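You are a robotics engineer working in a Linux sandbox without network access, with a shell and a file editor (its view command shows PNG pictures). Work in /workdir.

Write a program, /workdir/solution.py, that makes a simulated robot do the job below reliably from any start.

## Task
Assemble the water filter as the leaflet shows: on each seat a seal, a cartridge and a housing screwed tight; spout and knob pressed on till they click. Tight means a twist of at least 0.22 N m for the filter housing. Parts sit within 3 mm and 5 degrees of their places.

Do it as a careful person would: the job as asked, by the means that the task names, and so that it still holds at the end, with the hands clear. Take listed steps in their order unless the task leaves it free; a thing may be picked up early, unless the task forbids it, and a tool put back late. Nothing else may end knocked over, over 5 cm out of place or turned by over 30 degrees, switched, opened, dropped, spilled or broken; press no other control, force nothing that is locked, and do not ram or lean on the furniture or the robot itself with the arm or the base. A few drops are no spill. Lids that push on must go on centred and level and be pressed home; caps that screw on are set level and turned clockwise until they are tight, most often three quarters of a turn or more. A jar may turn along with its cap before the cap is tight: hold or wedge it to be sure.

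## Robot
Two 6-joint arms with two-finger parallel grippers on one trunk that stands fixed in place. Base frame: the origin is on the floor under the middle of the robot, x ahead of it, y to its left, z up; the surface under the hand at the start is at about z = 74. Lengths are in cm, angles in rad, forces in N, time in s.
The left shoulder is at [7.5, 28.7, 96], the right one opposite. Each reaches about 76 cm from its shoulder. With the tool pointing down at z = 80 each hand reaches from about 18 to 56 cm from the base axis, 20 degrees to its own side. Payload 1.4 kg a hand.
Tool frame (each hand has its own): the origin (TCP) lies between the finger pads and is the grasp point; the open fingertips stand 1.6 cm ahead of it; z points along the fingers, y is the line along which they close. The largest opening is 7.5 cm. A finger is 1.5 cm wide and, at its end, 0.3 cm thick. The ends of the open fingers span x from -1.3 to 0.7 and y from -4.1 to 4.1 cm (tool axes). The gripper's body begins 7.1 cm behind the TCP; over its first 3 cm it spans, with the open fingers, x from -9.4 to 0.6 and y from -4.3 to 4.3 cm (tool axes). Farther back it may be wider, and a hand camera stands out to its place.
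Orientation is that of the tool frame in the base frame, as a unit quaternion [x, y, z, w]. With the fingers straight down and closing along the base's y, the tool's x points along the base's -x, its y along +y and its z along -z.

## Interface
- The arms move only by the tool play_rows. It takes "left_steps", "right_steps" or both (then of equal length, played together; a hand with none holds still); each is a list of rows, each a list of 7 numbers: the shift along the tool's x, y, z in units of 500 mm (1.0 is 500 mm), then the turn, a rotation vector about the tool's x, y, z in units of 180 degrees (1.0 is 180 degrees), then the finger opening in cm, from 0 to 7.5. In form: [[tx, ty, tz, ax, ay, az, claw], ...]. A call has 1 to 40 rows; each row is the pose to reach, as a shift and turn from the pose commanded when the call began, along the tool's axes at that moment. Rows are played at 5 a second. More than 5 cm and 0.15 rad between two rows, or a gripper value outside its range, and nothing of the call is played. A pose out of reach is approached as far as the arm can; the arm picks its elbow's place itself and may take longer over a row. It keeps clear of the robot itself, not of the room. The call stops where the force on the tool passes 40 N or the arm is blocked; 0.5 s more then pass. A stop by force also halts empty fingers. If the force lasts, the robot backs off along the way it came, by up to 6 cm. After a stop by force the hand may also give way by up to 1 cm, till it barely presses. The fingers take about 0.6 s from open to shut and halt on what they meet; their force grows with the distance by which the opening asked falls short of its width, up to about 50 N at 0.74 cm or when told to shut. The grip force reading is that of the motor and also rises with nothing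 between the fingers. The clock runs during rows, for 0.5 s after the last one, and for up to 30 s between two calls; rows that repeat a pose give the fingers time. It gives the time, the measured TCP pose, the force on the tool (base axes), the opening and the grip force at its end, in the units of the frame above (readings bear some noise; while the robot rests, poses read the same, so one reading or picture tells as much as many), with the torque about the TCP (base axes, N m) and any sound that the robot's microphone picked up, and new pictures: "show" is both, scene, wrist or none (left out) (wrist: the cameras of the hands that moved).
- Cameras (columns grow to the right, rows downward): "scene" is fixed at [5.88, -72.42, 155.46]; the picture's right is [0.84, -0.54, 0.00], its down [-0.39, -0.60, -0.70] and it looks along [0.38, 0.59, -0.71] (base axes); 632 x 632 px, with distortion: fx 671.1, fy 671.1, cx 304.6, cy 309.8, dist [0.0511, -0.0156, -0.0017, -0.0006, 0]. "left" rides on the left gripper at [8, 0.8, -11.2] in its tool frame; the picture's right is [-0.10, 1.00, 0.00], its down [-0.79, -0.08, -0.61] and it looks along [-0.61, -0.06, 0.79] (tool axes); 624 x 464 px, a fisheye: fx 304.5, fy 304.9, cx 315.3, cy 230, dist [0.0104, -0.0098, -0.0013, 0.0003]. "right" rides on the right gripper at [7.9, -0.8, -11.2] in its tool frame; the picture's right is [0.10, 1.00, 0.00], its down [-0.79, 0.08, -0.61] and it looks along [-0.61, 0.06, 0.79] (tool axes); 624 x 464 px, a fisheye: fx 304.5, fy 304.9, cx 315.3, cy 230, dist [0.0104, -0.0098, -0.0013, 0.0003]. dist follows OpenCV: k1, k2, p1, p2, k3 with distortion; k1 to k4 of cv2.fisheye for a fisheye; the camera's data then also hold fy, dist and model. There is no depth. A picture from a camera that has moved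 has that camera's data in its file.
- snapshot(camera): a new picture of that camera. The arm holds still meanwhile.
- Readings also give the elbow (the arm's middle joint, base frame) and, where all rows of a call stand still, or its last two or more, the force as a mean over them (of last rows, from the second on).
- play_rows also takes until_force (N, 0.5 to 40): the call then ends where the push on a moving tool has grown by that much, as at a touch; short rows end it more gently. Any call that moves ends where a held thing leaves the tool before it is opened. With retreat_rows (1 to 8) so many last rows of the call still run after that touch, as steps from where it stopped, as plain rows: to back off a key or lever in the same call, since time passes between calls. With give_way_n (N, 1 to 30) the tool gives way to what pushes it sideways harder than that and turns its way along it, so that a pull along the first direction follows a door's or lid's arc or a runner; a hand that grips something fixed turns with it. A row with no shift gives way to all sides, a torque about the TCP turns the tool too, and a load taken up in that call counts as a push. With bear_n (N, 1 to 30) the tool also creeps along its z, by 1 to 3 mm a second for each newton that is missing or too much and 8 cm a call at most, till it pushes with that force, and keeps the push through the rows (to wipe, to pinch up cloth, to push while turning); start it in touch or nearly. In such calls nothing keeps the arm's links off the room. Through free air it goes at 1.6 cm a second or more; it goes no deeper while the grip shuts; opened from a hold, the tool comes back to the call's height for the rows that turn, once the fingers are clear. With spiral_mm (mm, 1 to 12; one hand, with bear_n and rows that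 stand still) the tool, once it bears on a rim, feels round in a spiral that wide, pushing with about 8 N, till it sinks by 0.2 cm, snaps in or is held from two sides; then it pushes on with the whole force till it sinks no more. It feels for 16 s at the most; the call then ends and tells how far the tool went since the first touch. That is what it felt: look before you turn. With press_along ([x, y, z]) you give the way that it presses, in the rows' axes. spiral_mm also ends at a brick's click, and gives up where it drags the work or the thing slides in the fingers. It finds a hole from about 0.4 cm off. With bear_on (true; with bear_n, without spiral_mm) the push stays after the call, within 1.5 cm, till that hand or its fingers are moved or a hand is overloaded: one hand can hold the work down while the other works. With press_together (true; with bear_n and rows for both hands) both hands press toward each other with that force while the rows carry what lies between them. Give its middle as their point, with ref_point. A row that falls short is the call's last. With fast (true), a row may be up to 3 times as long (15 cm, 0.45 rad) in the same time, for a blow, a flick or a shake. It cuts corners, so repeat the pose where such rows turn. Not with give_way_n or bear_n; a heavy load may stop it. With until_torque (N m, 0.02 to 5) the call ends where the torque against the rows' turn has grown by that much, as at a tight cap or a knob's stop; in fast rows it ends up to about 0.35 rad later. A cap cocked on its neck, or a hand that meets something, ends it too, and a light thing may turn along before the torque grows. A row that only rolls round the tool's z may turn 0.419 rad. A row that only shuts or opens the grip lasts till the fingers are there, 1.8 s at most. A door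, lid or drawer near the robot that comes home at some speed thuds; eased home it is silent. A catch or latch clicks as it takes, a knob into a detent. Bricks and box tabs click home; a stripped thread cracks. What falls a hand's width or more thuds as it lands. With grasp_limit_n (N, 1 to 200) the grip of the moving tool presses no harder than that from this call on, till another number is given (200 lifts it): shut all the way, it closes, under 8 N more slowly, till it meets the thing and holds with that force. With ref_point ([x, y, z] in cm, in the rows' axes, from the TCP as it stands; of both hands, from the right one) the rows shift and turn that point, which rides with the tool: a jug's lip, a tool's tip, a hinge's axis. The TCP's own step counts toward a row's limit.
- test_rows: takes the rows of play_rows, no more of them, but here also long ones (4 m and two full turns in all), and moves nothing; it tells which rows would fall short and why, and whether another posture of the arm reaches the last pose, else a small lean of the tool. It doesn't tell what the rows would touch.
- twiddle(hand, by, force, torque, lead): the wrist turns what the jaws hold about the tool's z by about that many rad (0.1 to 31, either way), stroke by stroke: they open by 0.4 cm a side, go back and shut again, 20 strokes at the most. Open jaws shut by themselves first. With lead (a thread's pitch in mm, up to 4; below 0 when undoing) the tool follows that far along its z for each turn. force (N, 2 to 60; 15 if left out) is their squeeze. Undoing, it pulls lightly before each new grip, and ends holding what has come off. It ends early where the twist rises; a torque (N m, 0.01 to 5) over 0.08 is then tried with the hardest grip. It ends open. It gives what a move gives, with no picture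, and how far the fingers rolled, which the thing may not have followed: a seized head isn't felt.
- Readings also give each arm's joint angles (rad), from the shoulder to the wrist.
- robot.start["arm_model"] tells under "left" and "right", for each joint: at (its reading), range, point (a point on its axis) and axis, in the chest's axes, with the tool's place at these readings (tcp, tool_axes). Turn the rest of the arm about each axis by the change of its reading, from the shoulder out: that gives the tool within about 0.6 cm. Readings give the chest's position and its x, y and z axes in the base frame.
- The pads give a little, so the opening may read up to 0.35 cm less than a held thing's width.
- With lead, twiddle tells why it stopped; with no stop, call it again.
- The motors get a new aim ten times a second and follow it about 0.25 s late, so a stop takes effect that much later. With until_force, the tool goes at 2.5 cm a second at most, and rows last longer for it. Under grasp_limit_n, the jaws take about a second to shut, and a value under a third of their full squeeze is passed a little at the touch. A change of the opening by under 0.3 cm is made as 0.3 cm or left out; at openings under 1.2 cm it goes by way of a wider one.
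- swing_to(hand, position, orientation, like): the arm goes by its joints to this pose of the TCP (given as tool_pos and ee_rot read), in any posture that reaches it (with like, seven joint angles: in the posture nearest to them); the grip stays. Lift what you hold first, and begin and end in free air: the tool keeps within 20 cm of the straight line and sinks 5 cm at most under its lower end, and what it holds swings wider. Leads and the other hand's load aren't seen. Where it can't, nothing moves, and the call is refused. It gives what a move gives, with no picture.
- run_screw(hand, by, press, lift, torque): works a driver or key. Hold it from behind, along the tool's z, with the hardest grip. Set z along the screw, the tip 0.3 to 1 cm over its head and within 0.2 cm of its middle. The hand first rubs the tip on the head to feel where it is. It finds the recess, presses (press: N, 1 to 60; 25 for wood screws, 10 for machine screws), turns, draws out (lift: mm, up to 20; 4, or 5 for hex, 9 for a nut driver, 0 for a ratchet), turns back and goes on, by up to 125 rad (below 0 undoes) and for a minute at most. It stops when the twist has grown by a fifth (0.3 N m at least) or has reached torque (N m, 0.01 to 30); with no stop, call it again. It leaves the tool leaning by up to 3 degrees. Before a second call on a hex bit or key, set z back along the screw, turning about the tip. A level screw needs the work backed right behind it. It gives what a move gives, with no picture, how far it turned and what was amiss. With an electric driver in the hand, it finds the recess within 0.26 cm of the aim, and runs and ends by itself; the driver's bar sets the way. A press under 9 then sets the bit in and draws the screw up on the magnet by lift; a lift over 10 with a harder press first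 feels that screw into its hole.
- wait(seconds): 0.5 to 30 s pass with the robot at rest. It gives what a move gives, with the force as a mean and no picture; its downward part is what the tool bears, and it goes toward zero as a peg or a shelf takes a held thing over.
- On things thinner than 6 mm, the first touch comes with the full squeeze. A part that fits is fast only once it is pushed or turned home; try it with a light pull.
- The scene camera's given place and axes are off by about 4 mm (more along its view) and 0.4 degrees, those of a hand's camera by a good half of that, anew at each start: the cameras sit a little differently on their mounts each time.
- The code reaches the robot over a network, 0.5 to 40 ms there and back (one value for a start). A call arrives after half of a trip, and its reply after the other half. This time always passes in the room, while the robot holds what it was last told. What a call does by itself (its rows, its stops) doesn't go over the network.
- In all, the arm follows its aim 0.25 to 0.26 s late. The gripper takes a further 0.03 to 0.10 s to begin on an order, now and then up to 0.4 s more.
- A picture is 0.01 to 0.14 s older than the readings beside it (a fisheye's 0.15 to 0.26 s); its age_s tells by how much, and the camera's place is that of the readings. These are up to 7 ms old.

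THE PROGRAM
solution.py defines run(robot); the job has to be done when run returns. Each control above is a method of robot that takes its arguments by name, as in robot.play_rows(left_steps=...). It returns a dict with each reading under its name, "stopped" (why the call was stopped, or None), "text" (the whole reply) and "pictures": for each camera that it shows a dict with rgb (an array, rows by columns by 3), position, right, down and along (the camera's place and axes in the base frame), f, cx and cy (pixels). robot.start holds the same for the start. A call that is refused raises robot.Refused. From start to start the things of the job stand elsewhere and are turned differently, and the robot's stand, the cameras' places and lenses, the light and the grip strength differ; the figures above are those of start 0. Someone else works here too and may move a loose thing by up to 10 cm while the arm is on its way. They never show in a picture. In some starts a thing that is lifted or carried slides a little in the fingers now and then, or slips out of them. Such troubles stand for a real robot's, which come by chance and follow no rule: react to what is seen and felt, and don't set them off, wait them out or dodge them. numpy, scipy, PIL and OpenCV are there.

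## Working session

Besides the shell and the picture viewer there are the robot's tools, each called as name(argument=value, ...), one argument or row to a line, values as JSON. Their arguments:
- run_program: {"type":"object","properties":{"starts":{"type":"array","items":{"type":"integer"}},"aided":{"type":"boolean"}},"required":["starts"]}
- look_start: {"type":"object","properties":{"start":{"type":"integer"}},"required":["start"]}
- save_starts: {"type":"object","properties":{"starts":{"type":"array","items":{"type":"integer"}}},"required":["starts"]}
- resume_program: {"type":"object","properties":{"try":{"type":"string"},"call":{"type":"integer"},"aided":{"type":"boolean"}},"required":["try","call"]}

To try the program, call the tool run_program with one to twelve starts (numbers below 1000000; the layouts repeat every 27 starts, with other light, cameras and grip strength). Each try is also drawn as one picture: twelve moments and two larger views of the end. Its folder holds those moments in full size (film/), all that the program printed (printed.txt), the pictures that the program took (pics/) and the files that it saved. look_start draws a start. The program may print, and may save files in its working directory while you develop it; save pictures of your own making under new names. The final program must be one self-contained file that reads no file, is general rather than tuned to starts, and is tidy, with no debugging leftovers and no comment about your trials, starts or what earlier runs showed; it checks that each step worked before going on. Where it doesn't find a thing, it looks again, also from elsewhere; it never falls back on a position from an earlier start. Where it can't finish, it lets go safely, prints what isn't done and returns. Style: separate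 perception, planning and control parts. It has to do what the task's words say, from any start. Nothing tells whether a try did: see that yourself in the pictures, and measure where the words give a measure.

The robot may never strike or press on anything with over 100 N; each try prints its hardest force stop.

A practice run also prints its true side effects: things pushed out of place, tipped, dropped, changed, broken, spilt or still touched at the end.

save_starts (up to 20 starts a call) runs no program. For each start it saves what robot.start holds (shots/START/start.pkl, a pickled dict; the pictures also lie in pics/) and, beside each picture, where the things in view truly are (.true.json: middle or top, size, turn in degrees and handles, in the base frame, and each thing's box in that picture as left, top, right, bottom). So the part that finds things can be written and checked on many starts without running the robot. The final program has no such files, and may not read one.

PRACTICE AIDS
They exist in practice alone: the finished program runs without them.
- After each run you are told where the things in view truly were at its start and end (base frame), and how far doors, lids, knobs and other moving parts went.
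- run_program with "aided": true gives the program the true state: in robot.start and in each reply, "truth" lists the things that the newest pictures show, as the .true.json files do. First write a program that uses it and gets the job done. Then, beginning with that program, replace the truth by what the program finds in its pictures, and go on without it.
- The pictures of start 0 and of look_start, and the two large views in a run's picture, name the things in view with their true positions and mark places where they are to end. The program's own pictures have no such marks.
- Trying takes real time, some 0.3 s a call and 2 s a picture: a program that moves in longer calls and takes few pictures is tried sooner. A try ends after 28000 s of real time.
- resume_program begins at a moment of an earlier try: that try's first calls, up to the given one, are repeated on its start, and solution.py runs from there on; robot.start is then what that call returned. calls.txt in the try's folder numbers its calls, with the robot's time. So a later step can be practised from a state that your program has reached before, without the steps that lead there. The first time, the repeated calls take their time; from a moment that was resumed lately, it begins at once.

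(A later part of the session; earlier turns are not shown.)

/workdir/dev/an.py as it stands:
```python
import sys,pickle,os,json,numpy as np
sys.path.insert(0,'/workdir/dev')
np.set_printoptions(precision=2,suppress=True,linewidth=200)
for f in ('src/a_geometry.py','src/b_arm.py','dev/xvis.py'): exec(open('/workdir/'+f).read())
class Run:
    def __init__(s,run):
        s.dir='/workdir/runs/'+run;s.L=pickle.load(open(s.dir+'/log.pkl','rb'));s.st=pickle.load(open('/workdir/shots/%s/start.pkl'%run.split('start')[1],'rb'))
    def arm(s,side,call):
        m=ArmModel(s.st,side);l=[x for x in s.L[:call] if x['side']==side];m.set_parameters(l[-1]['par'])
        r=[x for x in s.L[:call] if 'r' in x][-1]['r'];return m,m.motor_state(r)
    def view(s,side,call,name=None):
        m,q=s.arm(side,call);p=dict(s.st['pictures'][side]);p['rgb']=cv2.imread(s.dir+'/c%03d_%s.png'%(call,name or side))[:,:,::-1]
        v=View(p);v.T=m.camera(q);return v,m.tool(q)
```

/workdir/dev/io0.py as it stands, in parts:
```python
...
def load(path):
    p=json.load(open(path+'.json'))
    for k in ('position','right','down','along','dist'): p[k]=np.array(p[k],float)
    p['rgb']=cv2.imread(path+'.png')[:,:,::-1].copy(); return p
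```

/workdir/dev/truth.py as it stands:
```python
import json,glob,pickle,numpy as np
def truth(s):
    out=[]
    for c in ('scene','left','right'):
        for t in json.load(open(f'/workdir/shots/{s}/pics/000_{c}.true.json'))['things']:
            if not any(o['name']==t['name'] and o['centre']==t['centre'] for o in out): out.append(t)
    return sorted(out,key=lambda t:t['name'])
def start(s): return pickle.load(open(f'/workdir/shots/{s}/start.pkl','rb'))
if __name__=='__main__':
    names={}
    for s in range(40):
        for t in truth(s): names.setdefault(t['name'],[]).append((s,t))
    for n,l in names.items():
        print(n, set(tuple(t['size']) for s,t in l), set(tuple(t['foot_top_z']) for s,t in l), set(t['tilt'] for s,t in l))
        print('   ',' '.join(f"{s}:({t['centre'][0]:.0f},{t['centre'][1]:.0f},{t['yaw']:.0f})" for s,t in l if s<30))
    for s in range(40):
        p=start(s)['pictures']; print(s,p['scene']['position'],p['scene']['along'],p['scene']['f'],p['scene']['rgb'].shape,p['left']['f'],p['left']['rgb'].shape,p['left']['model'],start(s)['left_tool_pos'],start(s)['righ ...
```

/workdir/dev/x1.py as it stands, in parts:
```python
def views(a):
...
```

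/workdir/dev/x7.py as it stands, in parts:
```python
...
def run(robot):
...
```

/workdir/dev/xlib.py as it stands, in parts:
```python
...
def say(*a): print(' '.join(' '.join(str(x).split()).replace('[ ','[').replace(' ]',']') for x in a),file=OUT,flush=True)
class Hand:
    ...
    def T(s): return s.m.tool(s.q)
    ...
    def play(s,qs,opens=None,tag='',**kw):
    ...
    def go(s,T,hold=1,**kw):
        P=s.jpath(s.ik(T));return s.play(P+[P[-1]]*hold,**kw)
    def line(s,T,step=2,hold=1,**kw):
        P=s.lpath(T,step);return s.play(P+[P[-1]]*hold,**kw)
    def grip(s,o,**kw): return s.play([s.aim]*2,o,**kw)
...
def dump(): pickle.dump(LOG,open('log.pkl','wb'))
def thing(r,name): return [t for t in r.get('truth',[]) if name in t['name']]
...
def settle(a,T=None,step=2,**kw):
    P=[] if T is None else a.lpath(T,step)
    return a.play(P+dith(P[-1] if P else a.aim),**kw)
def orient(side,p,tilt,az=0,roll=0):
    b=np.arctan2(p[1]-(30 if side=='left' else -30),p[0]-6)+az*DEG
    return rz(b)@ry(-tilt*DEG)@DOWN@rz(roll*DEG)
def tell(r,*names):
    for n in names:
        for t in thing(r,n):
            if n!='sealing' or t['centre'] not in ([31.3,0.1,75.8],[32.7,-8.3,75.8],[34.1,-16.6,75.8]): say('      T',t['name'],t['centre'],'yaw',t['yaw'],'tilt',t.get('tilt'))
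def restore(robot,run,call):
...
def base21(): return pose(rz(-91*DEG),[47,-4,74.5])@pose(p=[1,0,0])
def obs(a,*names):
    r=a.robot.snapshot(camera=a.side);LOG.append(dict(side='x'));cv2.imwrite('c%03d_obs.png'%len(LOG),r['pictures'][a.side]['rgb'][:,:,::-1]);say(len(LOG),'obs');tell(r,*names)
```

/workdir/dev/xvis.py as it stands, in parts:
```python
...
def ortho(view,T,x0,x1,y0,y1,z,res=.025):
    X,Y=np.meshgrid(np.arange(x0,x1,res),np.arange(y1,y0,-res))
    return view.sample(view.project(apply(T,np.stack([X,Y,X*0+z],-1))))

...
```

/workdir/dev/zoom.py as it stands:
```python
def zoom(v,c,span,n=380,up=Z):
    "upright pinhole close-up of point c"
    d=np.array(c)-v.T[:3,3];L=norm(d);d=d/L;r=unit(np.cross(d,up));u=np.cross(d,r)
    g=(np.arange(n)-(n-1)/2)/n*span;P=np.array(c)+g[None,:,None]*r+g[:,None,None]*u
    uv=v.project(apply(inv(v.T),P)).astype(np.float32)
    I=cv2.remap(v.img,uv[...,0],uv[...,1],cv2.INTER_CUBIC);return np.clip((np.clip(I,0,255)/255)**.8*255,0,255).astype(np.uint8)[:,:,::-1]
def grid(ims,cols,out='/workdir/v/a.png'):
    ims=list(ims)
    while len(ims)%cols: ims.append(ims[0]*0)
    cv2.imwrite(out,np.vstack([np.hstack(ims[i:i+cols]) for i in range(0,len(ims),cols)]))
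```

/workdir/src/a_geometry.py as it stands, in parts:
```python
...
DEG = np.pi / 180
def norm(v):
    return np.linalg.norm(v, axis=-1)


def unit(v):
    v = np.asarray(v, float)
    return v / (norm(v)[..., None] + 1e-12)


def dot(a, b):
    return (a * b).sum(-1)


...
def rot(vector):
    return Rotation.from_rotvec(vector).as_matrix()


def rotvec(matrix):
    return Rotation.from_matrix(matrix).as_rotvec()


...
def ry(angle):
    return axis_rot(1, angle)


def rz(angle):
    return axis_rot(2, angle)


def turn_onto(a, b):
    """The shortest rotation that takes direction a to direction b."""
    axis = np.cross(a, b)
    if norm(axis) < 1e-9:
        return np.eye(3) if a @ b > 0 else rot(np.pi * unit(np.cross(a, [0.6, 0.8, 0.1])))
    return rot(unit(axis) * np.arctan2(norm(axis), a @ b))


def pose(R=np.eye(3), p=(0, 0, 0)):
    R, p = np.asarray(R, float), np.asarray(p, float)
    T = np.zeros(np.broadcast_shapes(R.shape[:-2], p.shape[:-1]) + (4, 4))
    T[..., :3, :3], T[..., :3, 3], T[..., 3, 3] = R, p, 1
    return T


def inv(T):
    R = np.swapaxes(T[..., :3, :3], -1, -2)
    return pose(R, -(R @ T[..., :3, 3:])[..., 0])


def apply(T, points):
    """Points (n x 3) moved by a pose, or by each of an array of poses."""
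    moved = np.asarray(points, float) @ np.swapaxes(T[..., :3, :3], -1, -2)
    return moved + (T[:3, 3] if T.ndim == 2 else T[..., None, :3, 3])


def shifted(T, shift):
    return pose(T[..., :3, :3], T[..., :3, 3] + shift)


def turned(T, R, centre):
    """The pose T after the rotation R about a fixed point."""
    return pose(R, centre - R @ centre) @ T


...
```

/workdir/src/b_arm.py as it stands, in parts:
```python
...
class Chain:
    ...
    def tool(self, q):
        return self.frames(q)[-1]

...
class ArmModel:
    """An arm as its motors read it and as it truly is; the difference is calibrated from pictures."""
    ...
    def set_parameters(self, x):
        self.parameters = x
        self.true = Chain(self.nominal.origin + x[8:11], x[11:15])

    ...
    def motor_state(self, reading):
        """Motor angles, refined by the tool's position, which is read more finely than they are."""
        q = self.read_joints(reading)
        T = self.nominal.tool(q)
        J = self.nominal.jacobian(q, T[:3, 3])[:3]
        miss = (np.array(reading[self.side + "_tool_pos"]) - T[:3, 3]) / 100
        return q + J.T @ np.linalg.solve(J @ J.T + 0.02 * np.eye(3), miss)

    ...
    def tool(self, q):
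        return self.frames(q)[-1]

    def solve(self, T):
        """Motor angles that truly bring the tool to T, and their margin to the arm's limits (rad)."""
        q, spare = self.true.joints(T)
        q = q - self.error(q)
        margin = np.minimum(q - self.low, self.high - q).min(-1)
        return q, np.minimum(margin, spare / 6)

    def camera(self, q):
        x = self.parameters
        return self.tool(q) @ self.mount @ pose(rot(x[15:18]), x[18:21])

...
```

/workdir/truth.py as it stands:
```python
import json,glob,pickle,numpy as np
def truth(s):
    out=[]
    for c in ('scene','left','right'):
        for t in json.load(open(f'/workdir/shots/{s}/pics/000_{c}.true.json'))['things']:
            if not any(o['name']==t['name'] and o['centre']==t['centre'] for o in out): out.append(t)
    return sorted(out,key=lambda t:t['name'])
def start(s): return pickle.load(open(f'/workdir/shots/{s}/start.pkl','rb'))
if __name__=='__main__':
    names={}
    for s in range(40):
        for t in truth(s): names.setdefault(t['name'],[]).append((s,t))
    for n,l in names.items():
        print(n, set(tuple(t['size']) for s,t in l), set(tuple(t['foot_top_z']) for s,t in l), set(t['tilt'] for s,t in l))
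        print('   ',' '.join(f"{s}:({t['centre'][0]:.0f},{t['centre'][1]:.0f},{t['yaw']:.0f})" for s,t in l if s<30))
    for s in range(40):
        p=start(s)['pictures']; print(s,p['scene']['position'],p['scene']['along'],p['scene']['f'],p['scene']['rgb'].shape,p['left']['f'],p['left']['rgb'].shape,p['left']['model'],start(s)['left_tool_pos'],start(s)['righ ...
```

View /workdir/v/a.png

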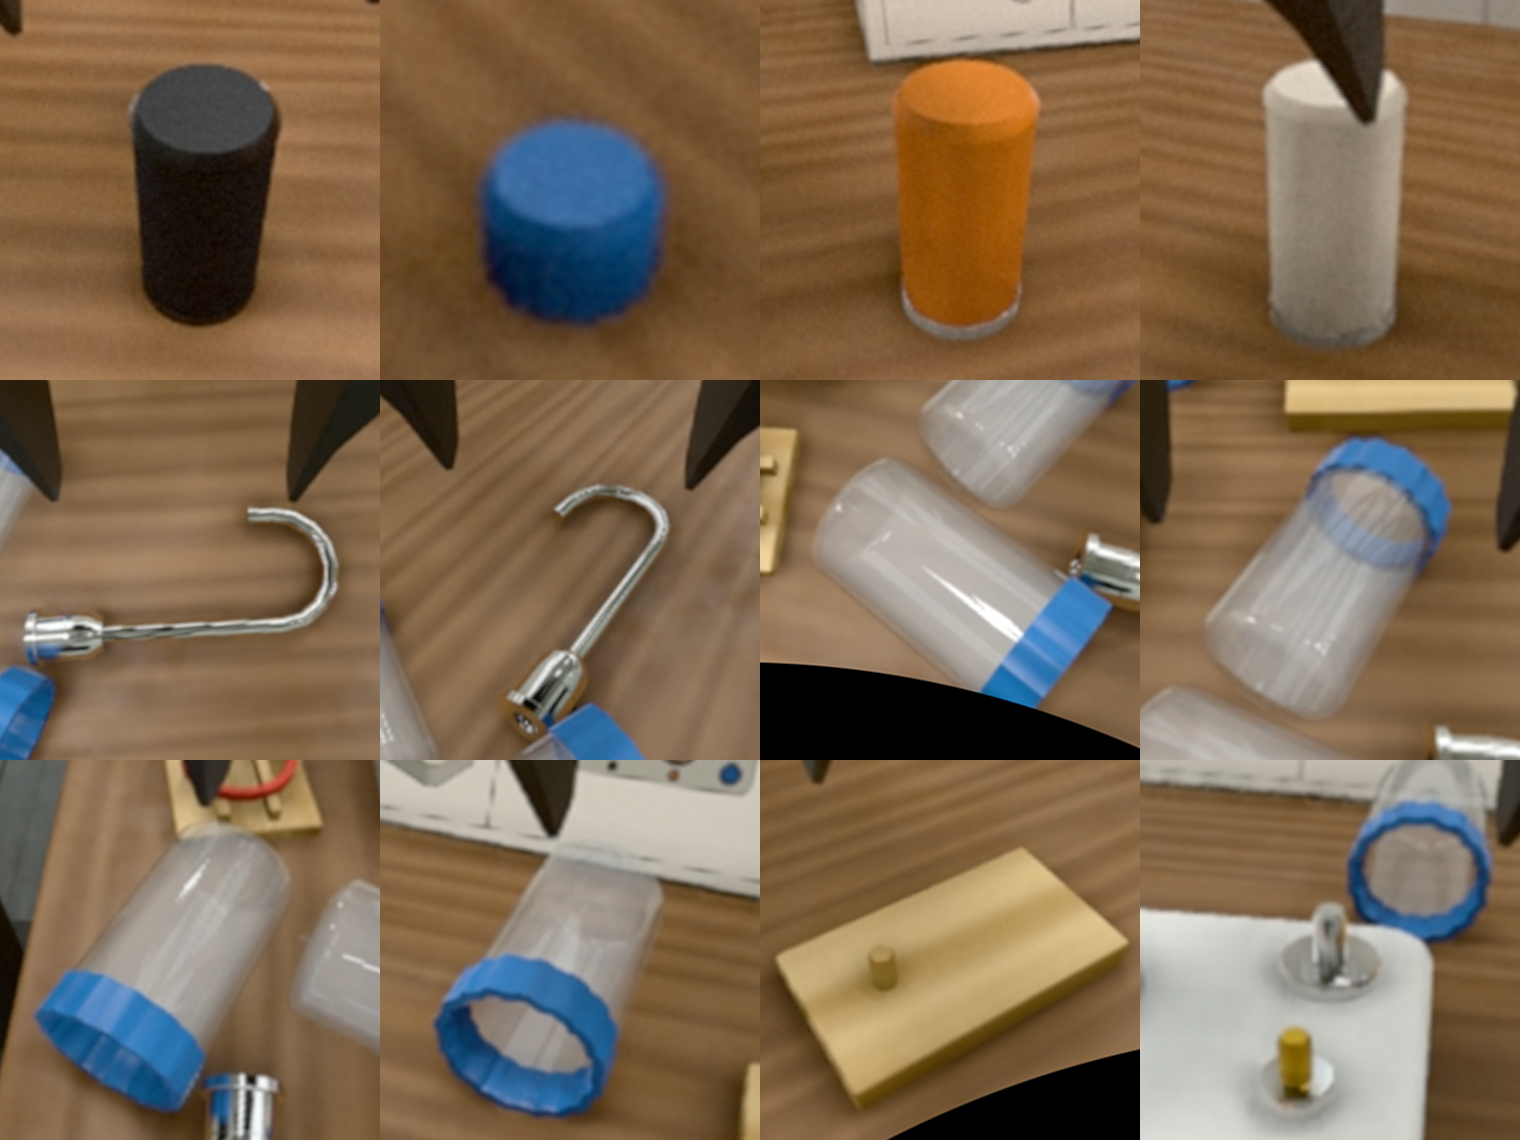

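```bash
cd /workdir && python3 - <<'E'
exec(open('/workdir/dev/an.py').read());exec(open('/workdir/dev/zoom.py').read())
r=Run('012_start21')
def orth(v,T,x0,x1,y0,y1,res):
    I=ortho(v,inv(v.T)@T,x0,x1,y0,y1,0,res);I=np.clip(I,0,255).astype(np.uint8)[:,:,::-1].copy()
    for x in range(int(x0),int(x1)+1):
        for y in range(int(y0),int(y1)+1): cv2.circle(I,(int((x-x0)/res),int((y1-y)/res)),2 if x%5==0 and y%5==0 else 1,(0,255,255),-1)
    return I
v=r.view('right',21)[0];print(v.T[:3,3])
a=orth(v,pose(rz(-93*DEG),[36.2,-41.3,74.9]),-9,9,-4,8,.022)
v=r.view('right',24)[0];print(v.T[:3,3])
b=orth(v,pose(rz(153*DEG),[31.8,-28.5,76.8]),-7,7,-6,6,.022)
cv2.imwrite('/workdir/v/a.png',np.hstack([a,b]))
E
python3 -c "
from truth import truth
import json,glob
print(json.dumps([t for t in json.load(open(glob.glob('/workdir/shots/21/pics/*scene*true.json')[0])) if 'spout' in t['name'] or 'housing' in t['name']][2:])[:900])"
```

```text
[ 31.85 -40.92  97.62]
[ 32.32 -39.88  95.07]Traceback (most recent call last):
  File "<string>", line 4, in <module>
    print(json.dumps([t for t in json.load(open(glob.glob('/workdir/shots/21/pics/*scene*true.json')[0])) if 'spout' in t['name'] or 'housing' in t['name']][2:])[:900])
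                                                                                                                        ~^^^^^^^^
TypeError: string indices must be integers, not 'str'
```

View /workdir/v/a.png

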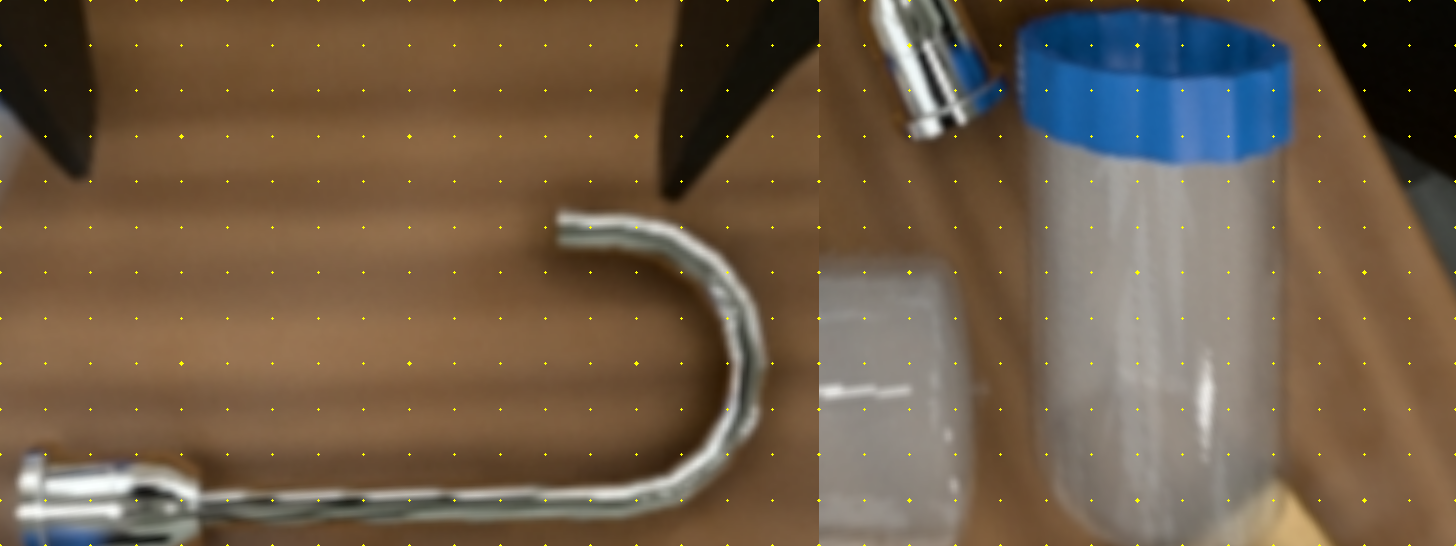

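```bash
cd /workdir && cat > src/c_parts.py <<'E'


# ======================================================================================
# Models of the parts. A part's frame has its origin in the face that is set down on the
# filter base, and z up. The base's frame has x toward the tap end.
# ======================================================================================

TABLE = 74.0
BASE_LEVEL, DECK, NECK_TOP, PEG_TOP = TABLE + 0.5, 3.1, 4.5, 6.1
NECK_RADIUS, PEG_RADIUS = 2.31, 0.59
SEATS = (-11.5, -2.7, 6.1)
KNOB_STEM, SPOUT_STUB = np.array([13.5, -3.03, 4.85]), np.array([13.5, 2.26, 5.6])
SEAL_INNER, SEAL_OUTER, SEAL_HEIGHT = 2.4, 2.85, 0.5
CARTRIDGES = ("white", "black", "orange")
BEND = np.array([3.0, 0, 12.6])

# For each sort of edge: a mix of red, green and blue that is higher inside, whether its sign is
# to be trusted, and the least slope that counts.
EDGES = {
    "deck": (0, 0, 1, True, 12), "foot": (-0.4, 0, 1, True, 4), "dot": (0, 0, -1, True, 8),
    "shade": (-0.3, -0.5, -0.2, True, 2), "any": (0.3, 0.5, 0.2, False, 3), "brass": (1, 1, -2, True, 12),
    "red": (1, -1.8, 0, True, 8), "blue": (-1, 0, 1, True, 7), "orange": (1, 0, -2, True, 9),
    "black": (-0.6, -0.4, 0, True, 5), "white": (0, 0.3, 0.7, False, 4), "clear": (-0.55, 0, 1, True, 2),
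    "chrome": (-0.5, 0.5, 0.5, False, 4),
}


@dataclass
class Outline:
    """Points on the outline of a thing, the outline's direction there and the way out of the thing."""
    points: np.ndarray
    tangents: np.ndarray
    outward: np.ndarray
    sorts: np.ndarray

    def __getitem__(self, keep):
        return Outline(self.points[keep], self.tangents[keep], self.outward[keep], self.sorts[keep])

    def moved(self, T):
        return Outline(apply(T, self.points), self.tangents @ T[:3, :3].T, self.outward @ T[:3, :3].T, self.sorts)

    def facing(self, eye):
        return self[dot(eye - self.points, self.outward) > 0]


def edge(sort, points, tangents, outward):
    points, tangents, outward = np.broadcast_arrays(points, tangents, outward)
    return Outline(points, tangents, outward, np.full(len(points), sort))


def joined(outlines):
    return Outline(*[np.concatenate([getattr(o, name) for o in outlines])
                     for name in ("points", "tangents", "outward", "sorts")])


def spokes(count):
    return rz(np.arange(count) * 2 * np.pi / count) @ X


def circle(sort, centre, radius, count):
    out = spokes(count)
    return edge(sort, centre + radius * out, np.cross(Z, out), out)


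def swept(sort, eye, spine, out, width, low, high, fillet, inner=False):
    """Outline of a rounded section, `width` deep, that is swept along a level curve."""
    tangents = np.cross(Z, out)
    normal = unit(np.cross(tangents, spine + (low + high) / 2 * Z - eye))
    normal *= np.where((dot(normal, out) > 0) != inner, 1, -1)[:, None]
    points = spine - (width - fillet if inner else fillet) * out + fillet * normal
    points[:, 2] += np.where(normal[:, 2] > 0, high - fillet, low + fillet)
    return edge(sort, points, tangents, normal)


def rims(sort, eye, radius, low, high, fillet, count, wall=None):
    """Outline of the ends of a cylinder or, with a wall, of the hole in it."""
    out = spokes(count)
    return swept(sort, eye, radius * out, out, wall, low, high, fillet, wall is not None)


def flanks(sort, eye, centre, radius, low, high, count):
    """The two straight sides of an upright cylinder."""
    way = (eye - centre)[:2]
    spread = np.arccos(min(radius / norm(way), 1))
    out = rz(np.arctan2(way[1], way[0]) + np.repeat([spread, -spread], count)) @ X
    heights = np.tile(np.linspace(low, high, count), 2)[:, None]
    return edge(sort, centre * [1, 1, 0] + radius * out + heights * Z, Z, out)


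def deck_border():
    """Points round the base's body, and the way out at each."""
    points, outs = [], []
    for quarter in range(4):
        a, b, count = (16.5, 5.5, 18) if quarter % 2 == 0 else (5.5, 16.5, 58)
        along = ((np.arange(count) + 0.5) / count * 2 - 1)[:, None] * (b - 1.87)
        corner = rz((np.arange(6) + 0.5) * np.pi / 12) @ X
        R = rz(quarter * np.pi / 2).T
        points += [(a * X + along * Y) @ R, (1.87 * corner + [a - 1.87, b - 1.87, 0]) @ R]
        outs += [np.tile(X, (count, 1)) @ R, corner @ R]
    return np.vstack(points), np.vstack(outs)


DECK_BORDER = deck_border()


def base_body_outline(eye):
    border, out = DECK_BORDER
    near = dot(eye - border, out) > 0
    return joined([swept("deck", eye, border, out, 0, 0, DECK, 0.3)[~near],
                   edge("foot", border, np.cross(Z, out), out - Z)[near]]
                  + [circle("dot", np.array([x, -4.2, DECK]), 0.7, 14) for x in SEATS])


def base_outline(eye):
    pieces = [base_body_outline(eye), flanks("brass", eye, KNOB_STEM, 0.37, 4.0, 4.6, 4)]
    for x in SEATS:
        pieces += [circle("shade", x * X + DECK * Z, NECK_RADIUS, 30).facing(eye),
                   flanks("any", eye, x * X, PEG_RADIUS, NECK_TOP + 0.3, PEG_TOP - 0.4, 4)]
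    return joined(pieces)


def seal_outline(eye):
    return joined([rims("red", eye, SEAL_OUTER, 0, SEAL_HEIGHT, 0.12, 48),
                   rims("red", eye, SEAL_OUTER, 0, SEAL_HEIGHT, 0.12, 40, SEAL_OUTER - SEAL_INNER)])


def cartridge_outline(colour, eye):
    return joined([rims(colour, eye, 1.9, 0.3 * (colour == "orange"), 7.5, 0.3, 40),
                   flanks(colour, eye, 0 * X, 1.85, 0.8, 6.4, 14)])


def knob_outline(eye):
    return joined([rims("blue", eye, 1.4, 0, 1.9, 0.12, 40), flanks("blue", eye, 0 * X, 1.4, 0.3, 1.6, 6)])


def housing_outline(eye):
    out = spokes(40)
    near = dot(eye - 2.9 * out, out) > 0
    collar = [edge("blue", 2.88 * out + z * Z, np.cross(Z, out), way * Z) for z, way in ((0, -1), (1.6, 1))]
    dome = rims("clear", eye, 2.78, 1.6, 10, 0.6, 32)
    return joined([collar[0][near | (eye[2] < 0)][:], collar[1][near],
                   flanks("blue", eye, 0 * X, 2.92, 0.2, 1.4, 5),
                   flanks("clear", eye, 0 * X, 2.78, 2.6, 9, 12), dome[dome.points[:, 2] > 5]])


def spout_spine():
    """Points along the middle of the spout's tube, and its direction at each."""
    turn = ry(np.linspace(0, np.pi, 17))
    points = [np.linspace(4.4, 12, 14)[:, None] * Z, BEND - 3 * turn @ X, [[6, 0, 12], [6, 0, 11.5]]]
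    return np.vstack(points), np.vstack([np.tile(Z, (14, 1)), turn @ Z, [-Z, -Z]])


SPOUT_SPINE = spout_spine()


def spout_outline(eye):
    spine, way = SPOUT_SPINE
    side = unit(np.cross(way, spine - eye))
    flange = rims("chrome", eye, 1.27, 0, 0.5, 0.05, 24)
    return joined([edge("chrome", spine + 0.38 * s * side, way, s * side) for s in (1, -1)]
                  + [flanks("chrome", eye, 0 * X, 1.03, 1.0, 2.6, 6), flange[flange.points[:, 2] < 0.25]])
E
cat > src/d_vision.py <<'E'


# ======================================================================================
# Perception: pictures, edges and the fitting of poses
# ======================================================================================

def box_corners(*spans):
    return np.array(list(itertools.product(*spans)), float)


def gripper_hulls(opening):
    """Convex pieces, in the tool's frame, that cover the gripper as its camera sees it."""
    tip, kink = box_corners((-0.7, 0.75), (0, 0.3), (1.65,)), box_corners((-2.8, 1), (0, 0.75), (-1.4,))
    waist, root = box_corners((-5.4, 1.3), (0, 1.9), (-4.3,)), box_corners((-9, 1.3), (0, 2.45), (-5.6, -7.2))
    finger = [np.vstack([tip, kink]), np.vstack([kink, waist]), np.vstack([waist, root])]
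    hulls = [(piece + opening / 2 * Y) * [1, side, 1] for piece in finger for side in (1, -1)]
    return hulls + [box_corners((0, 1.2), (opening / 2 - 3.4, opening / 2 + 2), (-6.4, -7.3)),
                    box_corners((-9, 0.6), (-4.6, 4.6), (-7, -10)), box_corners((-8, -1), (-3.2, 3.2), (-9, -16))]


class View:
    """A picture, the pose of the camera that took it and the part of it that the gripper leaves free."""

    def __init__(self, picture, camera, gripper=()):
        self.rgb, self.camera = picture["rgb"], camera
        self.f, self.lens = picture["f"], np.array(picture["dist"], float)
        self.matrix = np.array([[picture["f"], 0, picture["cx"]], [0, picture["fy"], picture["cy"]], [0, 0, 1]])
        self.fisheye = picture["model"] == "fisheye"
        self.gain = np.ones(3, np.float32)
        self.free = np.zeros(self.rgb.shape[:2], np.uint8)
        cv2.circle(self.free, (int(picture["cx"]), int(picture["cy"])), int(1.04 * self.f), 255, -1)
        for hull in gripper:
            pixels = self.pixels(between_corners(hull))
            cv2.fillConvexPoly(self.free, cv2.convexHull(np.round(pixels).astype(np.int32)), 0)
        self.free = cv2.erode(self.free, np.ones((5, 5), np.uint8), borderValue=0)

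    @property
    def eye(self):
        return self.camera[:3, 3]

    def pixels(self, points):
        """Where points that are given in the camera's frame show."""
        x, y, z, k = points[..., 0], points[..., 1], points[..., 2], self.lens
        if self.fisheye:
            r = np.hypot(x, y) + 1e-9
            t = np.minimum(np.arctan2(r, z), 1.5)
            s = t * t
            scale = t * (1 + s * (k[0] + s * (k[1] + s * (k[2] + s * k[3])))) / r
            x, y = x * scale, y * scale
        else:
            x, y = x / z, y / z
            s = x * x + y * y
            scale = 1 + s * (k[0] + s * (k[1] + s * k[4]))
            x, y = (x * scale + 2 * k[2] * x * y + k[3] * (s + 2 * x * x),
                    y * scale + k[2] * (s + 2 * y * y) + 2 * k[3] * x * y)
        return np.stack([x, y], -1) * np.diag(self.matrix)[:2] + self.matrix[:2, 2]

    def project(self, points):
        return self.pixels((points - self.eye) @ self.camera[:3, :3])

    def rays(self, pixels):
        undistort = cv2.fisheye.undistortPoints if self.fisheye else cv2.undistortPoints
        flat = undistort(np.asarray(pixels, float).reshape(-1, 1, 2), self.matrix, self.lens)[:, 0]
        return unit(np.c_[flat, np.ones(len(flat))]) @ self.camera[:3, :3].T

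    def on_level(self, pixels, height):
        """Where the rays of pixels meet a level plane."""
        rays = self.rays(pixels)
        return self.eye + rays * ((height - self.eye[2]) / np.minimum(rays[:, 2], -1e-3))[:, None]

    def sample(self, image, pixels):
        grid = pixels.reshape(-1, pixels.shape[-2], 2).astype(np.float32)
        values = cv2.remap(image, grid, None, cv2.INTER_LINEAR)
        return values.reshape(pixels.shape[:-1] + image.shape[2:])

    def shows(self, points):
        return self.sample(self.free, self.project(points)) > 250

    def find_edges(self, outline, width):
        """Seeks each point's edge up to `width` pixels across the outline.

        Gives which points are in view, which were found, and the normals of the planes through
        the eye in which they were found.
        """
        rays = outline.points - self.eye
        pixel = norm(rays)[:, None] / self.f
        normal = unit(np.cross(outline.tangents, rays))
        normal *= np.sign(dot(normal, outline.outward))[:, None]
        steps = np.arange(-width - 2, width + 2.01, 0.5)
        lines = outline.points[:, None] + (normal * pixel)[:, None] * steps[:, None]
        pixels = self.project(np.array([lines + k * (outline.tangents * pixel)[:, None] for k in (-1, 0, 1)]))
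        table = np.array([EDGES[sort] for sort in outline.sorts], np.float32)
        signal = dot(self.sample(self.rgb, pixels).mean(0), table[:, None, :3] * self.gain)
        slope = -2 * gaussian_filter1d(signal, 1.5, axis=1, order=1, mode="nearest")
        free = self.sample(self.free, pixels[1]) > 250
        slope = np.where(table[:, 3:4] > 0, slope, abs(slope))
        rows = np.arange(len(rays))
        i = 4 + np.argmax((slope * free * np.exp(-0.35 * (steps / width) ** 2))[:, 4:-4], 1)
        for _ in range(2):
            i = np.clip(i + (slope[rows, i + 1] > slope[rows, i]) - (slope[rows, i - 1] > slope[rows, i]),
                        2, len(steps) - 3)
        a, b, c = slope[rows, i - 1], slope[rows, i], slope[rows, i + 1]
        offset = steps[i] + 0.5 * np.clip(0.5 * (a - c) / np.minimum(a - 2 * b + c, -1e-6), -1, 1)
        planes = unit(np.cross(outline.tangents, rays + normal * pixel * offset[:, None]))
        return free[:, len(steps) // 2], free[rows, i] & (b > table[:, 4]) & (b >= a) & (b >= c), planes


def between_corners(corners):
    """Corners of a convex piece and points between them, since a fisheye bends straight lines."""
    a, b = np.triu_indices(len(corners), 1)
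    return np.vstack([corners] + [corners[a] * t + corners[b] * (1 - t) for t in (0.25, 0.5, 0.75)])


@dataclass
class Fit:
    pose: np.ndarray
    support: float           # share of the outline in view that lies on an edge
    in_view: float           # share of the outline that is in view
    information: np.ndarray


def fit_pose(views, outline_of, guess, spread, widths, frame=None, hidden=None):
    """Draws a model's outline onto the edges in one or more views.

    The pose may turn about and shift along the axes of `frame` by some `spread`. `hidden` tells
    which points are covered by other things as seen from an eye.
    """
    frame = pose(p=guess[:3, 3]) if frame is None else frame
    prior, x = np.diag(1 / np.asarray(spread, float) ** 2), np.zeros(6)
    local = inv(frame) @ guess
    information, T = prior, guess
    for width in widths:
        points, planes, eyes, scales, total, seen = [], [], [], [], 0, 0
        for view in views:
            model = outline_of(apply(inv(T), view.eye))
            outline = model.moved(T)
            visible, found, normals = view.find_edges(outline, width)
            if hidden is not None:
                visible &= ~hidden(view.eye, outline.points)
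            found &= visible
            total, seen = total + len(visible), seen + visible.sum()
            points.append(model.points[found])
            planes.append(normals[found] @ frame[:3, :3])
            eyes.append(np.tile(apply(inv(frame), view.eye), (found.sum(), 1)))
            scales.append(view.f / norm(outline.points[found] - view.eye))
        points, planes, eyes, scales = map(np.concatenate, (points, planes, eyes, scales))
        for _ in range(4):
            P = apply(pose(rot(x[:3]), x[3:]) @ local, points)
            miss = dot(planes, P - eyes) * scales
            J = np.c_[np.cross(P - x[3:], planes), planes] * scales[:, None]
            weighted = J.T / (1 + (miss / max(width / 3, 0.7)) ** 2) ** 2 / max(width / 3, 1) ** 2
            information = weighted @ J + prior
            x = x - np.linalg.solve(information, weighted @ miss + prior @ x)
        T = frame @ pose(rot(x[:3]), x[3:]) @ local
    return Fit(T, (abs(miss) < 1).sum() / max(seen, 1), seen / total, information)
E
cat > dev/an2.py <<'E'
import sys,pickle,os,json,time,numpy as np
sys.path.insert(0,'/workdir/dev')
from truth import start,truth
np.set_printoptions(precision=2,suppress=True,linewidth=200)
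import glob
for f in sorted(glob.glob('/workdir/src/*.py')): exec(compile(open(f).read(),f,'exec'))
class Run:
    def __init__(s,run):
        s.run=run;s.dir='/workdir/runs/'+run;s.L=pickle.load(open(s.dir+'/log.pkl','rb'));s.st=start(int(run.split('start')[1]))
    def arm(s,side,call):
        m=ArmModel(s.st,side);l=[(i,x) for i,x in enumerate(s.L[:call]) if x['side']==side];i,x=l[-1]
        m.set_parameters(x['par']+.3*np.eye(21)[10]*(i<14 and s.run[:3]>'006'))
        r=[x for x in s.L[:call] if 'r' in x][-1]['r'];return m,m.motor_state(r),r
    def view(s,side,call,name=None):
        m,q,r=s.arm(side,call);p=dict(s.st['pictures'][side]);p['rgb']=np.ascontiguousarray(cv2.imread(s.dir+'/c%03d_%s.png'%(call,name or side))[:,:,::-1])
        C=m.camera(q);T=m.tool(q);v=View(p,C,[apply(inv(C)@T,h) for h in gripper_hulls(r[side+'_opening'])]);v.tool=T;return v
def draw(v,outs,c,span,n=380,up=Z,mask=True):
    d=np.array(c)-v.eye;L=norm(d);d=d/L;r=unit(np.cross(d,up));u=np.cross(d,r)
    g=(np.arange(n)-(n-1)/2)/n*span;uv=v.project(np.array(c)+g[None,:,None]*r+g[:,None,None]*u).astype(np.float32)
    I=cv2.remap(v.rgb,uv,None,cv2.INTER_CUBIC);I=np.clip((I/255)**.8*255,0,255).astype(np.uint8)[:,:,::-1].copy()
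    if mask: I[cv2.remap(v.free,uv,None,cv2.INTER_NEAREST)==0,1]+=40
    for o in outs:
        P=(o.points if hasattr(o,'points') else o)-v.eye;P=P/(P@d)[:,None]*L
        for x,y in zip(P@r,P@u): cv2.circle(I,(int((x/span*n+(n-1)/2)*8),int((y/span*n+(n-1)/2)*8)),9,(0,255,0),-1,cv2.LINE_AA,3)
    return I
def grid(ims,cols,out='/workdir/v/a.png'):
    ims=list(ims)
    while len(ims)%cols: ims.append(ims[0]*0)
    cv2.imwrite(out,np.vstack([np.hstack(ims[i:i+cols]) for i in range(0,len(ims),cols)]))
def ol(f,T,v): return f(apply(inv(T),v.eye)).moved(T)
E
python3 - <<'E'
exec(open('/workdir/dev/an2.py').read())
from functools import partial
r=Run('012_start21');ims=[]
def up(x,y): return pose(p=[x,y,74])
def lying(c,az,L=5): R=rz(az*DEG)@ry(np.pi/2);return pose(R,np.array(c)-L*R[:,2])
Rs=rz(-93*DEG)@np.c_[Y,Z,X]
S=[('left',(16,17),partial(cartridge_outline,'black'),up(42.5,34.4),11,3.7),('left',(17,16),knob_outline,up(49.2,34.9),6,1),('left',(18,19),partial(cartridge_outline,'orange'),up(59.8,13.4),11,3.7),('left',(18,19),partial(cartridge_outline,'white'),up(65.9,25.4),11,3.7),
('right',(21,22),spout_outline,pose(Rs,np.array([36.2,-41.3,75.2])-8*Rs[:,2]-2.7*Rs[:,0]),20,8),('right',(24,23),housing_outline,lying([31.8,-28.5,76.8],63),14,5),('right',(23,24),housing_outline,lying([40.7,-30.1,76.8],152),14,5),('right',(25,26),housing_outline,lying([61.9,-21.1,76.8],-3),14,5)]
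for s,cs,f,T,w,h in S:
    V=[r.view(s,c) for c in cs];t=time.time()
    for vs in ([V[0]],[V[1]],V):
        F=fit_pose(vs,f,T,[.1]*3+[1]*3,(10,6,4,3,2));print(cs,len(vs),apply(F.pose,h*Z)-apply(T,h*Z),np.degrees(np.cross(T[:3,2],F.pose[:3,2])),round(F.support,2),round(F.in_view,2),round(time.time()-t,2))
    F=fit_pose(V[:1],f,T,[.1]*3+[1]*3,(10,6,4,3,2))
    ims.append(draw(V[0],[ol(f,F.pose,V[0])],apply(T,h*Z),w))
grid(ims,4)
E
```

```text
(16, 17) 1 [-0.29 -0.34 -0.32] [ 0.69  1.53 -0.  ] 0.93 1.0 0.01
(16, 17) 1 [-0.25 -0.4  -0.23] [-0.84  0.96  0.  ] 0.96 1.0 0.02
(16, 17) 2 [-0.24 -0.35 -0.4 ] [ 0.56  0.62 -0.  ] 0.87 1.0 0.03
(17, 16) 1 [ 0.04  0.   -0.64] [ 2.56 -0.78  0.  ] 1.0 1.0 0.01
(17, 16) 1 [-0.03 -0.37  0.14] [-1.41  0.07  0.  ] 0.19 1.0 0.01
(17, 16) 2 [ 0.39  0.48 -1.15] [ 2.99 -1.85  0.  ] 0.49 1.0 0.02
(18, 19) 1 [-0.31 -0.3  -0.13] [ 0.93  0.92 -0.  ] 0.71 1.0 0.01
(18, 19) 1 [ 0.41 -0.18 -0.  ] [-0.91 -2.17  0.  ] 1.0 1.0 0.01
(18, 19) 2 [ 0.84 -0.54 -0.74] [ 1.16  1.14 -0.  ] 0.57 1.0 0.02
(18, 19) 1 [-0.54 -0.31 -0.19] [ 0.3  0.7 -0. ] 0.98 0.84 0.01
(18, 19) 1 [ 0.01 -0.05  0.46] [ 0.22 -0.45  0.  ] 0.93 0.88 0.01
(18, 19) 2 [ 1.01  0.23 -0.69] [-2.06  6.04  0.  ] 0.46 0.85 0.02
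(21, 22) 1 [ 0.23  0.1  -0.22] [ 1.56 -0.08  2.49] 0.31 0.96 0.01
(21, 22) 1 [-0.13 -0.49 -0.77] [ 2.48 -0.13  0.67] 0.77 1.0 0.01
(21, 22) 2 [-0.38 -0.01 -0.06] [ 3.71 -0.19  1.01] 0.63 0.99 0.03
(24, 23) 1 [-0.4   0.26 -0.84] [-1.22  0.62  0.07] 0.69 0.99 0.01
(24, 23) 1 [-0.33 -0.24 -0.7 ] [-2.54  1.29 -0.23] 0.8 0.81 0.02
(24, 23) 2 [-0.31 -0.07  0.16] [ 0.64 -0.33  0.53] 0.49 0.91 0.03
(23, 24) 1 [ 0.57 -0.02 -1.21] [-1.88 -3.54 -0.42] 0.57 1.0 0.01
(23, 24) 1 [-0.08  0.36 -0.43] [0.01 0.03 0.15] 0.8 0.98 0.02
(23, 24) 2 [-0.24  0.18 -0.34] [-0.14 -0.26 -1.4 ] 0.5 0.99 0.03
(25, 26) 1 [ 0.02  0.08 -0.51] [-0.04 -0.77 -0.19] 0.66 0.98 0.01
(25, 26) 1 [ 0.06 -0.18 -0.76] [0.01 0.26 0.35] 0.64 1.0 0.02
(25, 26) 2 [-0.19 -0.02 -0.23] [-0.04 -0.79  0.44] 0.57 0.99 0.03
```

View /workdir/v/a.png

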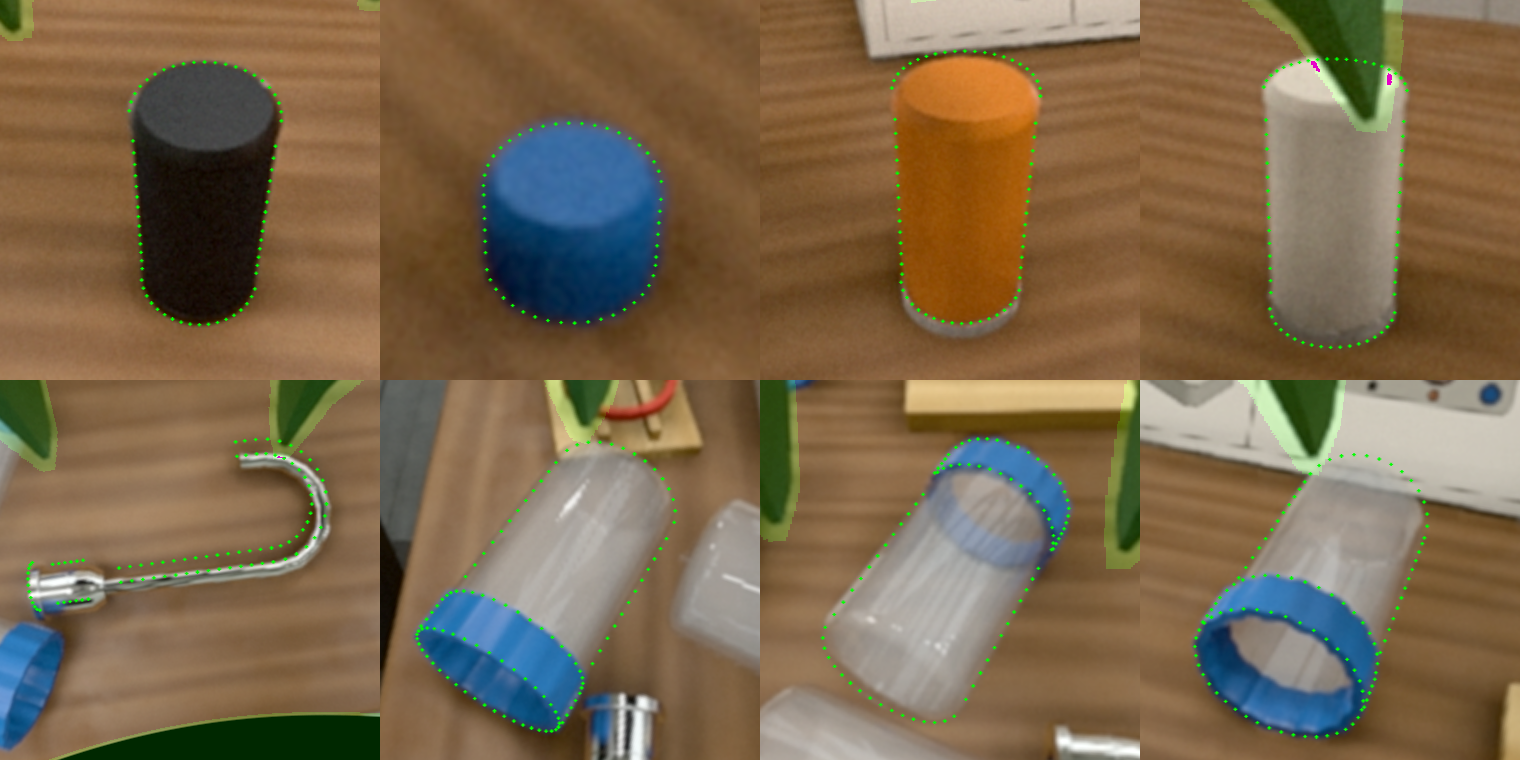

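```bash
cd /workdir && cat > xb.sh <<'E'
cat src/a_geometry.py src/b_arm.py src/c_parts.py src/d_vision.py dev/xlib.py dev/$1.py > solution.py
E
cat >> dev/xlib.py <<'E'
from functools import partial
def vw(a,r=None):
    r=r or a.r;q=a.m.motor_state(r);C=a.m.camera(q);T=a.m.tool(q);v=View(r['pictures'][a.side],C,[apply(inv(C)@T,h) for h in gripper_hulls(r[a.side+'_opening'])]);v.tool=T;return v
def seebase(v,B,hidden=None):
    F=fit_pose([v],base_body_outline,B,[.02]*3+[.5]*3,(10,6),v.camera,hidden);F=fit_pose([v],base_outline,F.pose,[.02]*3+[.5]*3,(4,3,2),v.camera,hidden)
    say('  base sup %.2f vis %.2f'%(F.support,F.in_view),F.pose[:3,3]-B[:3,3],np.degrees(rotvec(F.pose[:3,:3]@B[:3,:3].T)));return F.pose
def inhand(v,f,grip,spread=(.15,.15,.15,.4,.4,.4),ws=(12,8,5,3,2)):
    F=fit_pose([v],f,v.tool@grip,spread,ws,v.tool);g=inv(v.tool)@F.pose
    say('  held sup %.2f vis %.2f'%(F.support,F.in_view),'p',g[:3,3],'ax',g[:3,2],'moved',g[:3,3]-grip[:3,3],'%.1f'%np.degrees(norm(g[:3,2]-grip[:3,2])),'world',F.pose[:3,3]);return g
def aligned(T,grip,P):
    "tool pose near T that puts the held part's axis and origin at P"
    H=T@grip;T=turned(T,turn_onto(H[:3,2],P[:3,2]),H[:3,3]);return shifted(T,P[:3,3]-H[:3,3])
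def rel(Bs,v,g): H=inv(Bs)@v.tool@g;say('  in base',H[:3,3],np.degrees(H[:2,2]).round(1));return H
E
cat > dev/x8.py <<'E'
def run(robot):
  try:
    B=base21();L,R=restore(robot,'007_start21',14)
    seat=apply(B,[[-2.7,0,3.1]])[0]
    T=R.view(seat+Z,34,22,85,.45);R.go(T,tag='obs')
    for p,sx,roll in (([32.7,-8.3,75.6],-2.7,-25),([31.3,.1,75.6],-11.5,-30)):
        P=pose(p=p);Rg=orient('left',p,15,roll=roll);G0=pose(Rg,p+2.62*Rg[:,1]-.2*Z)@pose(p=[-.3,0,-1.6])
        L.go(shifted(G0,11*Z),opens=1.4);settle(L,shifted(G0,2.5*Z),show='wrist',tag='pre');v=vw(L)
        F=fit_pose([v],seal_outline,P,[.01]*3+[.5]*3,(12,8,5,3,2));say('ring',F.pose[:3,3]-p,F.support);G0=shifted(G0,F.pose[:3,3]-p)
        settle(L,G0,1,tag='at');L.play([L.aim]*2,0,grasp_limit_n=12,tag='pinch');g=inv(L.T)@F.pose
        r=L.line(shifted(G0,4*Z),hold=2,show='wrist',tag='lift');tell(r,'sealing');g=inhand(vw(L),seal_outline,g)
        L.line(shifted(G0,9*Z))
        seat=apply(B,[[sx,0,3.1]])[0];T=pose(orient('left',seat,15),seat)
        def target(Bs,off,h,tilt=10):
            H=T@g;out=unit((T[:3,3]-H[:3,3])*[1,1,0]);ax=Z*np.cos(tilt*DEG)-out*np.sin(tilt*DEG)
            A=aligned(T,g,pose(turn_onto(Z,ax),apply(Bs,[sx,0,NECK_TOP])+off*out))
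            low=apply(A,[[.65,0,1.6],[-.65,0,1.6]])[:,2].min();return shifted(A,(h+apply(Bs,[sx,0,NECK_TOP])[2]-low)*Z)
        L.go(target(B,-.4,6));r=settle(L,target(B,-.4,2.4),show='wrist',tag='above');v=vw(L);Bs=seebase(v,B);g=inhand(v,seal_outline,g,ws=(6,4,3,2));rel(Bs,v,g)
        r=settle(L,target(Bs,-.4,.5),1,show='wrist',tag='down');v=vw(L);Bs=seebase(v,B);rel(Bs,v,inhand(v,seal_outline,g,ws=(6,4,3,2)));tell(r,'sealing')
        r=settle(L,target(Bs,.3,.05),.2,show='wrist',tag='pull');v=vw(L);Bs=seebase(v,B);rel(Bs,v,inhand(v,seal_outline,g,ws=(6,4,3,2)));tell(r,'sealing')
        obs(R)
        r=L.play([L.aim]*2,1.4,show='wrist',tag='open');tell(r,'sealing');r=L.line(shifted(L.m.tool(L.aim),8*Z),show='wrist',tag='off');tell(r,'sealing');say('seat',seat)
  finally: dump()
E
sh xb.sh x8;python3 dev/fake.py 21 2>&1 | tail -5; grep -E "UNREACH|no view|^look" /tmp/fake/out.txt | tr '\n' ';'
```

```text
fake ok 52.5 25
```

resume_program(
  try="007_start21",
  call=14,
  aided=true,
)

```text
start 21: the program ran to its end; ended at 105 s after 27 calls; force stops 0; side effects: none; picture: runs/013_start21/film.png
truly, at the start (base frame, cm): water filter base middle [47.0, -4.0, 77.3], turned -91.0 degrees; sealing ring middle [31.3, 0.1, 75.8], turned -81.0 degrees; white sediment cartridge middle [65.9, 25.4, 77.8], turned -91.0 degrees; sealing ring middle [32.7, -8.3, 75.8], turned -81.0 degrees; black carbon cartridge middle [42.5, 34.4, 77.8], turned 146.0 degrees; sealing ring middle [34.1, -16.6, 75.8], turned -81.0 degrees; orange mineral cartridge middle [59.8, 13.4, 77.8], turned -134.0 degrees; filter housing middle [61.9, -21.1, 76.8], turned -3.0 degrees; filter housing middle [31.8, -28.5, 76.8], turned 63.0 degrees; filter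 housing middle [40.7, -30.1, 76.8], turned 152.0 degrees; swivel spout middle [36.2, -41.3, 75.0], turned -3.0 degrees; tap knob middle [49.2, 34.9, 74.9], turned -170.0 degrees; seal rest middle [32.7, -8.3, 74.8], turned -81.0 degrees; spout holder middle [56.5, -34.0, 75.5], turned -90.0 degrees
truly, at the end (base frame, cm): water filter base middle [47.0, -4.0, 77.3], turned -91.0 degrees; sealing ring middle [47.8, 6.1, 78.8], turned -82.0 degrees; white sediment cartridge middle [65.9, 25.4, 77.8], turned -91.0 degrees; sealing ring middle [47.0, -2.2, 77.8], turned -83.0 degrees; black carbon cartridge middle [42.5, 34.4, 77.8], turned 146.0 degrees; sealing ring middle [34.1, -16.6, 75.8], turned -80.0 degrees; orange mineral cartridge middle [59.8, 13.4, 77.8], turned -134.0 degrees; filter housing middle [61.9, -21.1, 76.8], turned -3.0 degrees; filter housing middle [31.8, -28.5, 76.8], turned 63.0 degrees; filter housing middle [40.7, -30.1, 76.8], turned 152.0 degrees; swivel spout middle [36.2, -41.3, 75.0], turned -3.0 degrees; tap knob middle [49.2, 34.9, 74.9], turned -170.0 degrees; spout holder middle [56.5, -34.0, 75.5], turned -90.0 degrees; seal rest middle [32.6, -8.2, 74.8], turned -80.0 degrees; leaflet middle [83.2, -9.4, 87.3], turned -97.0 degrees
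```

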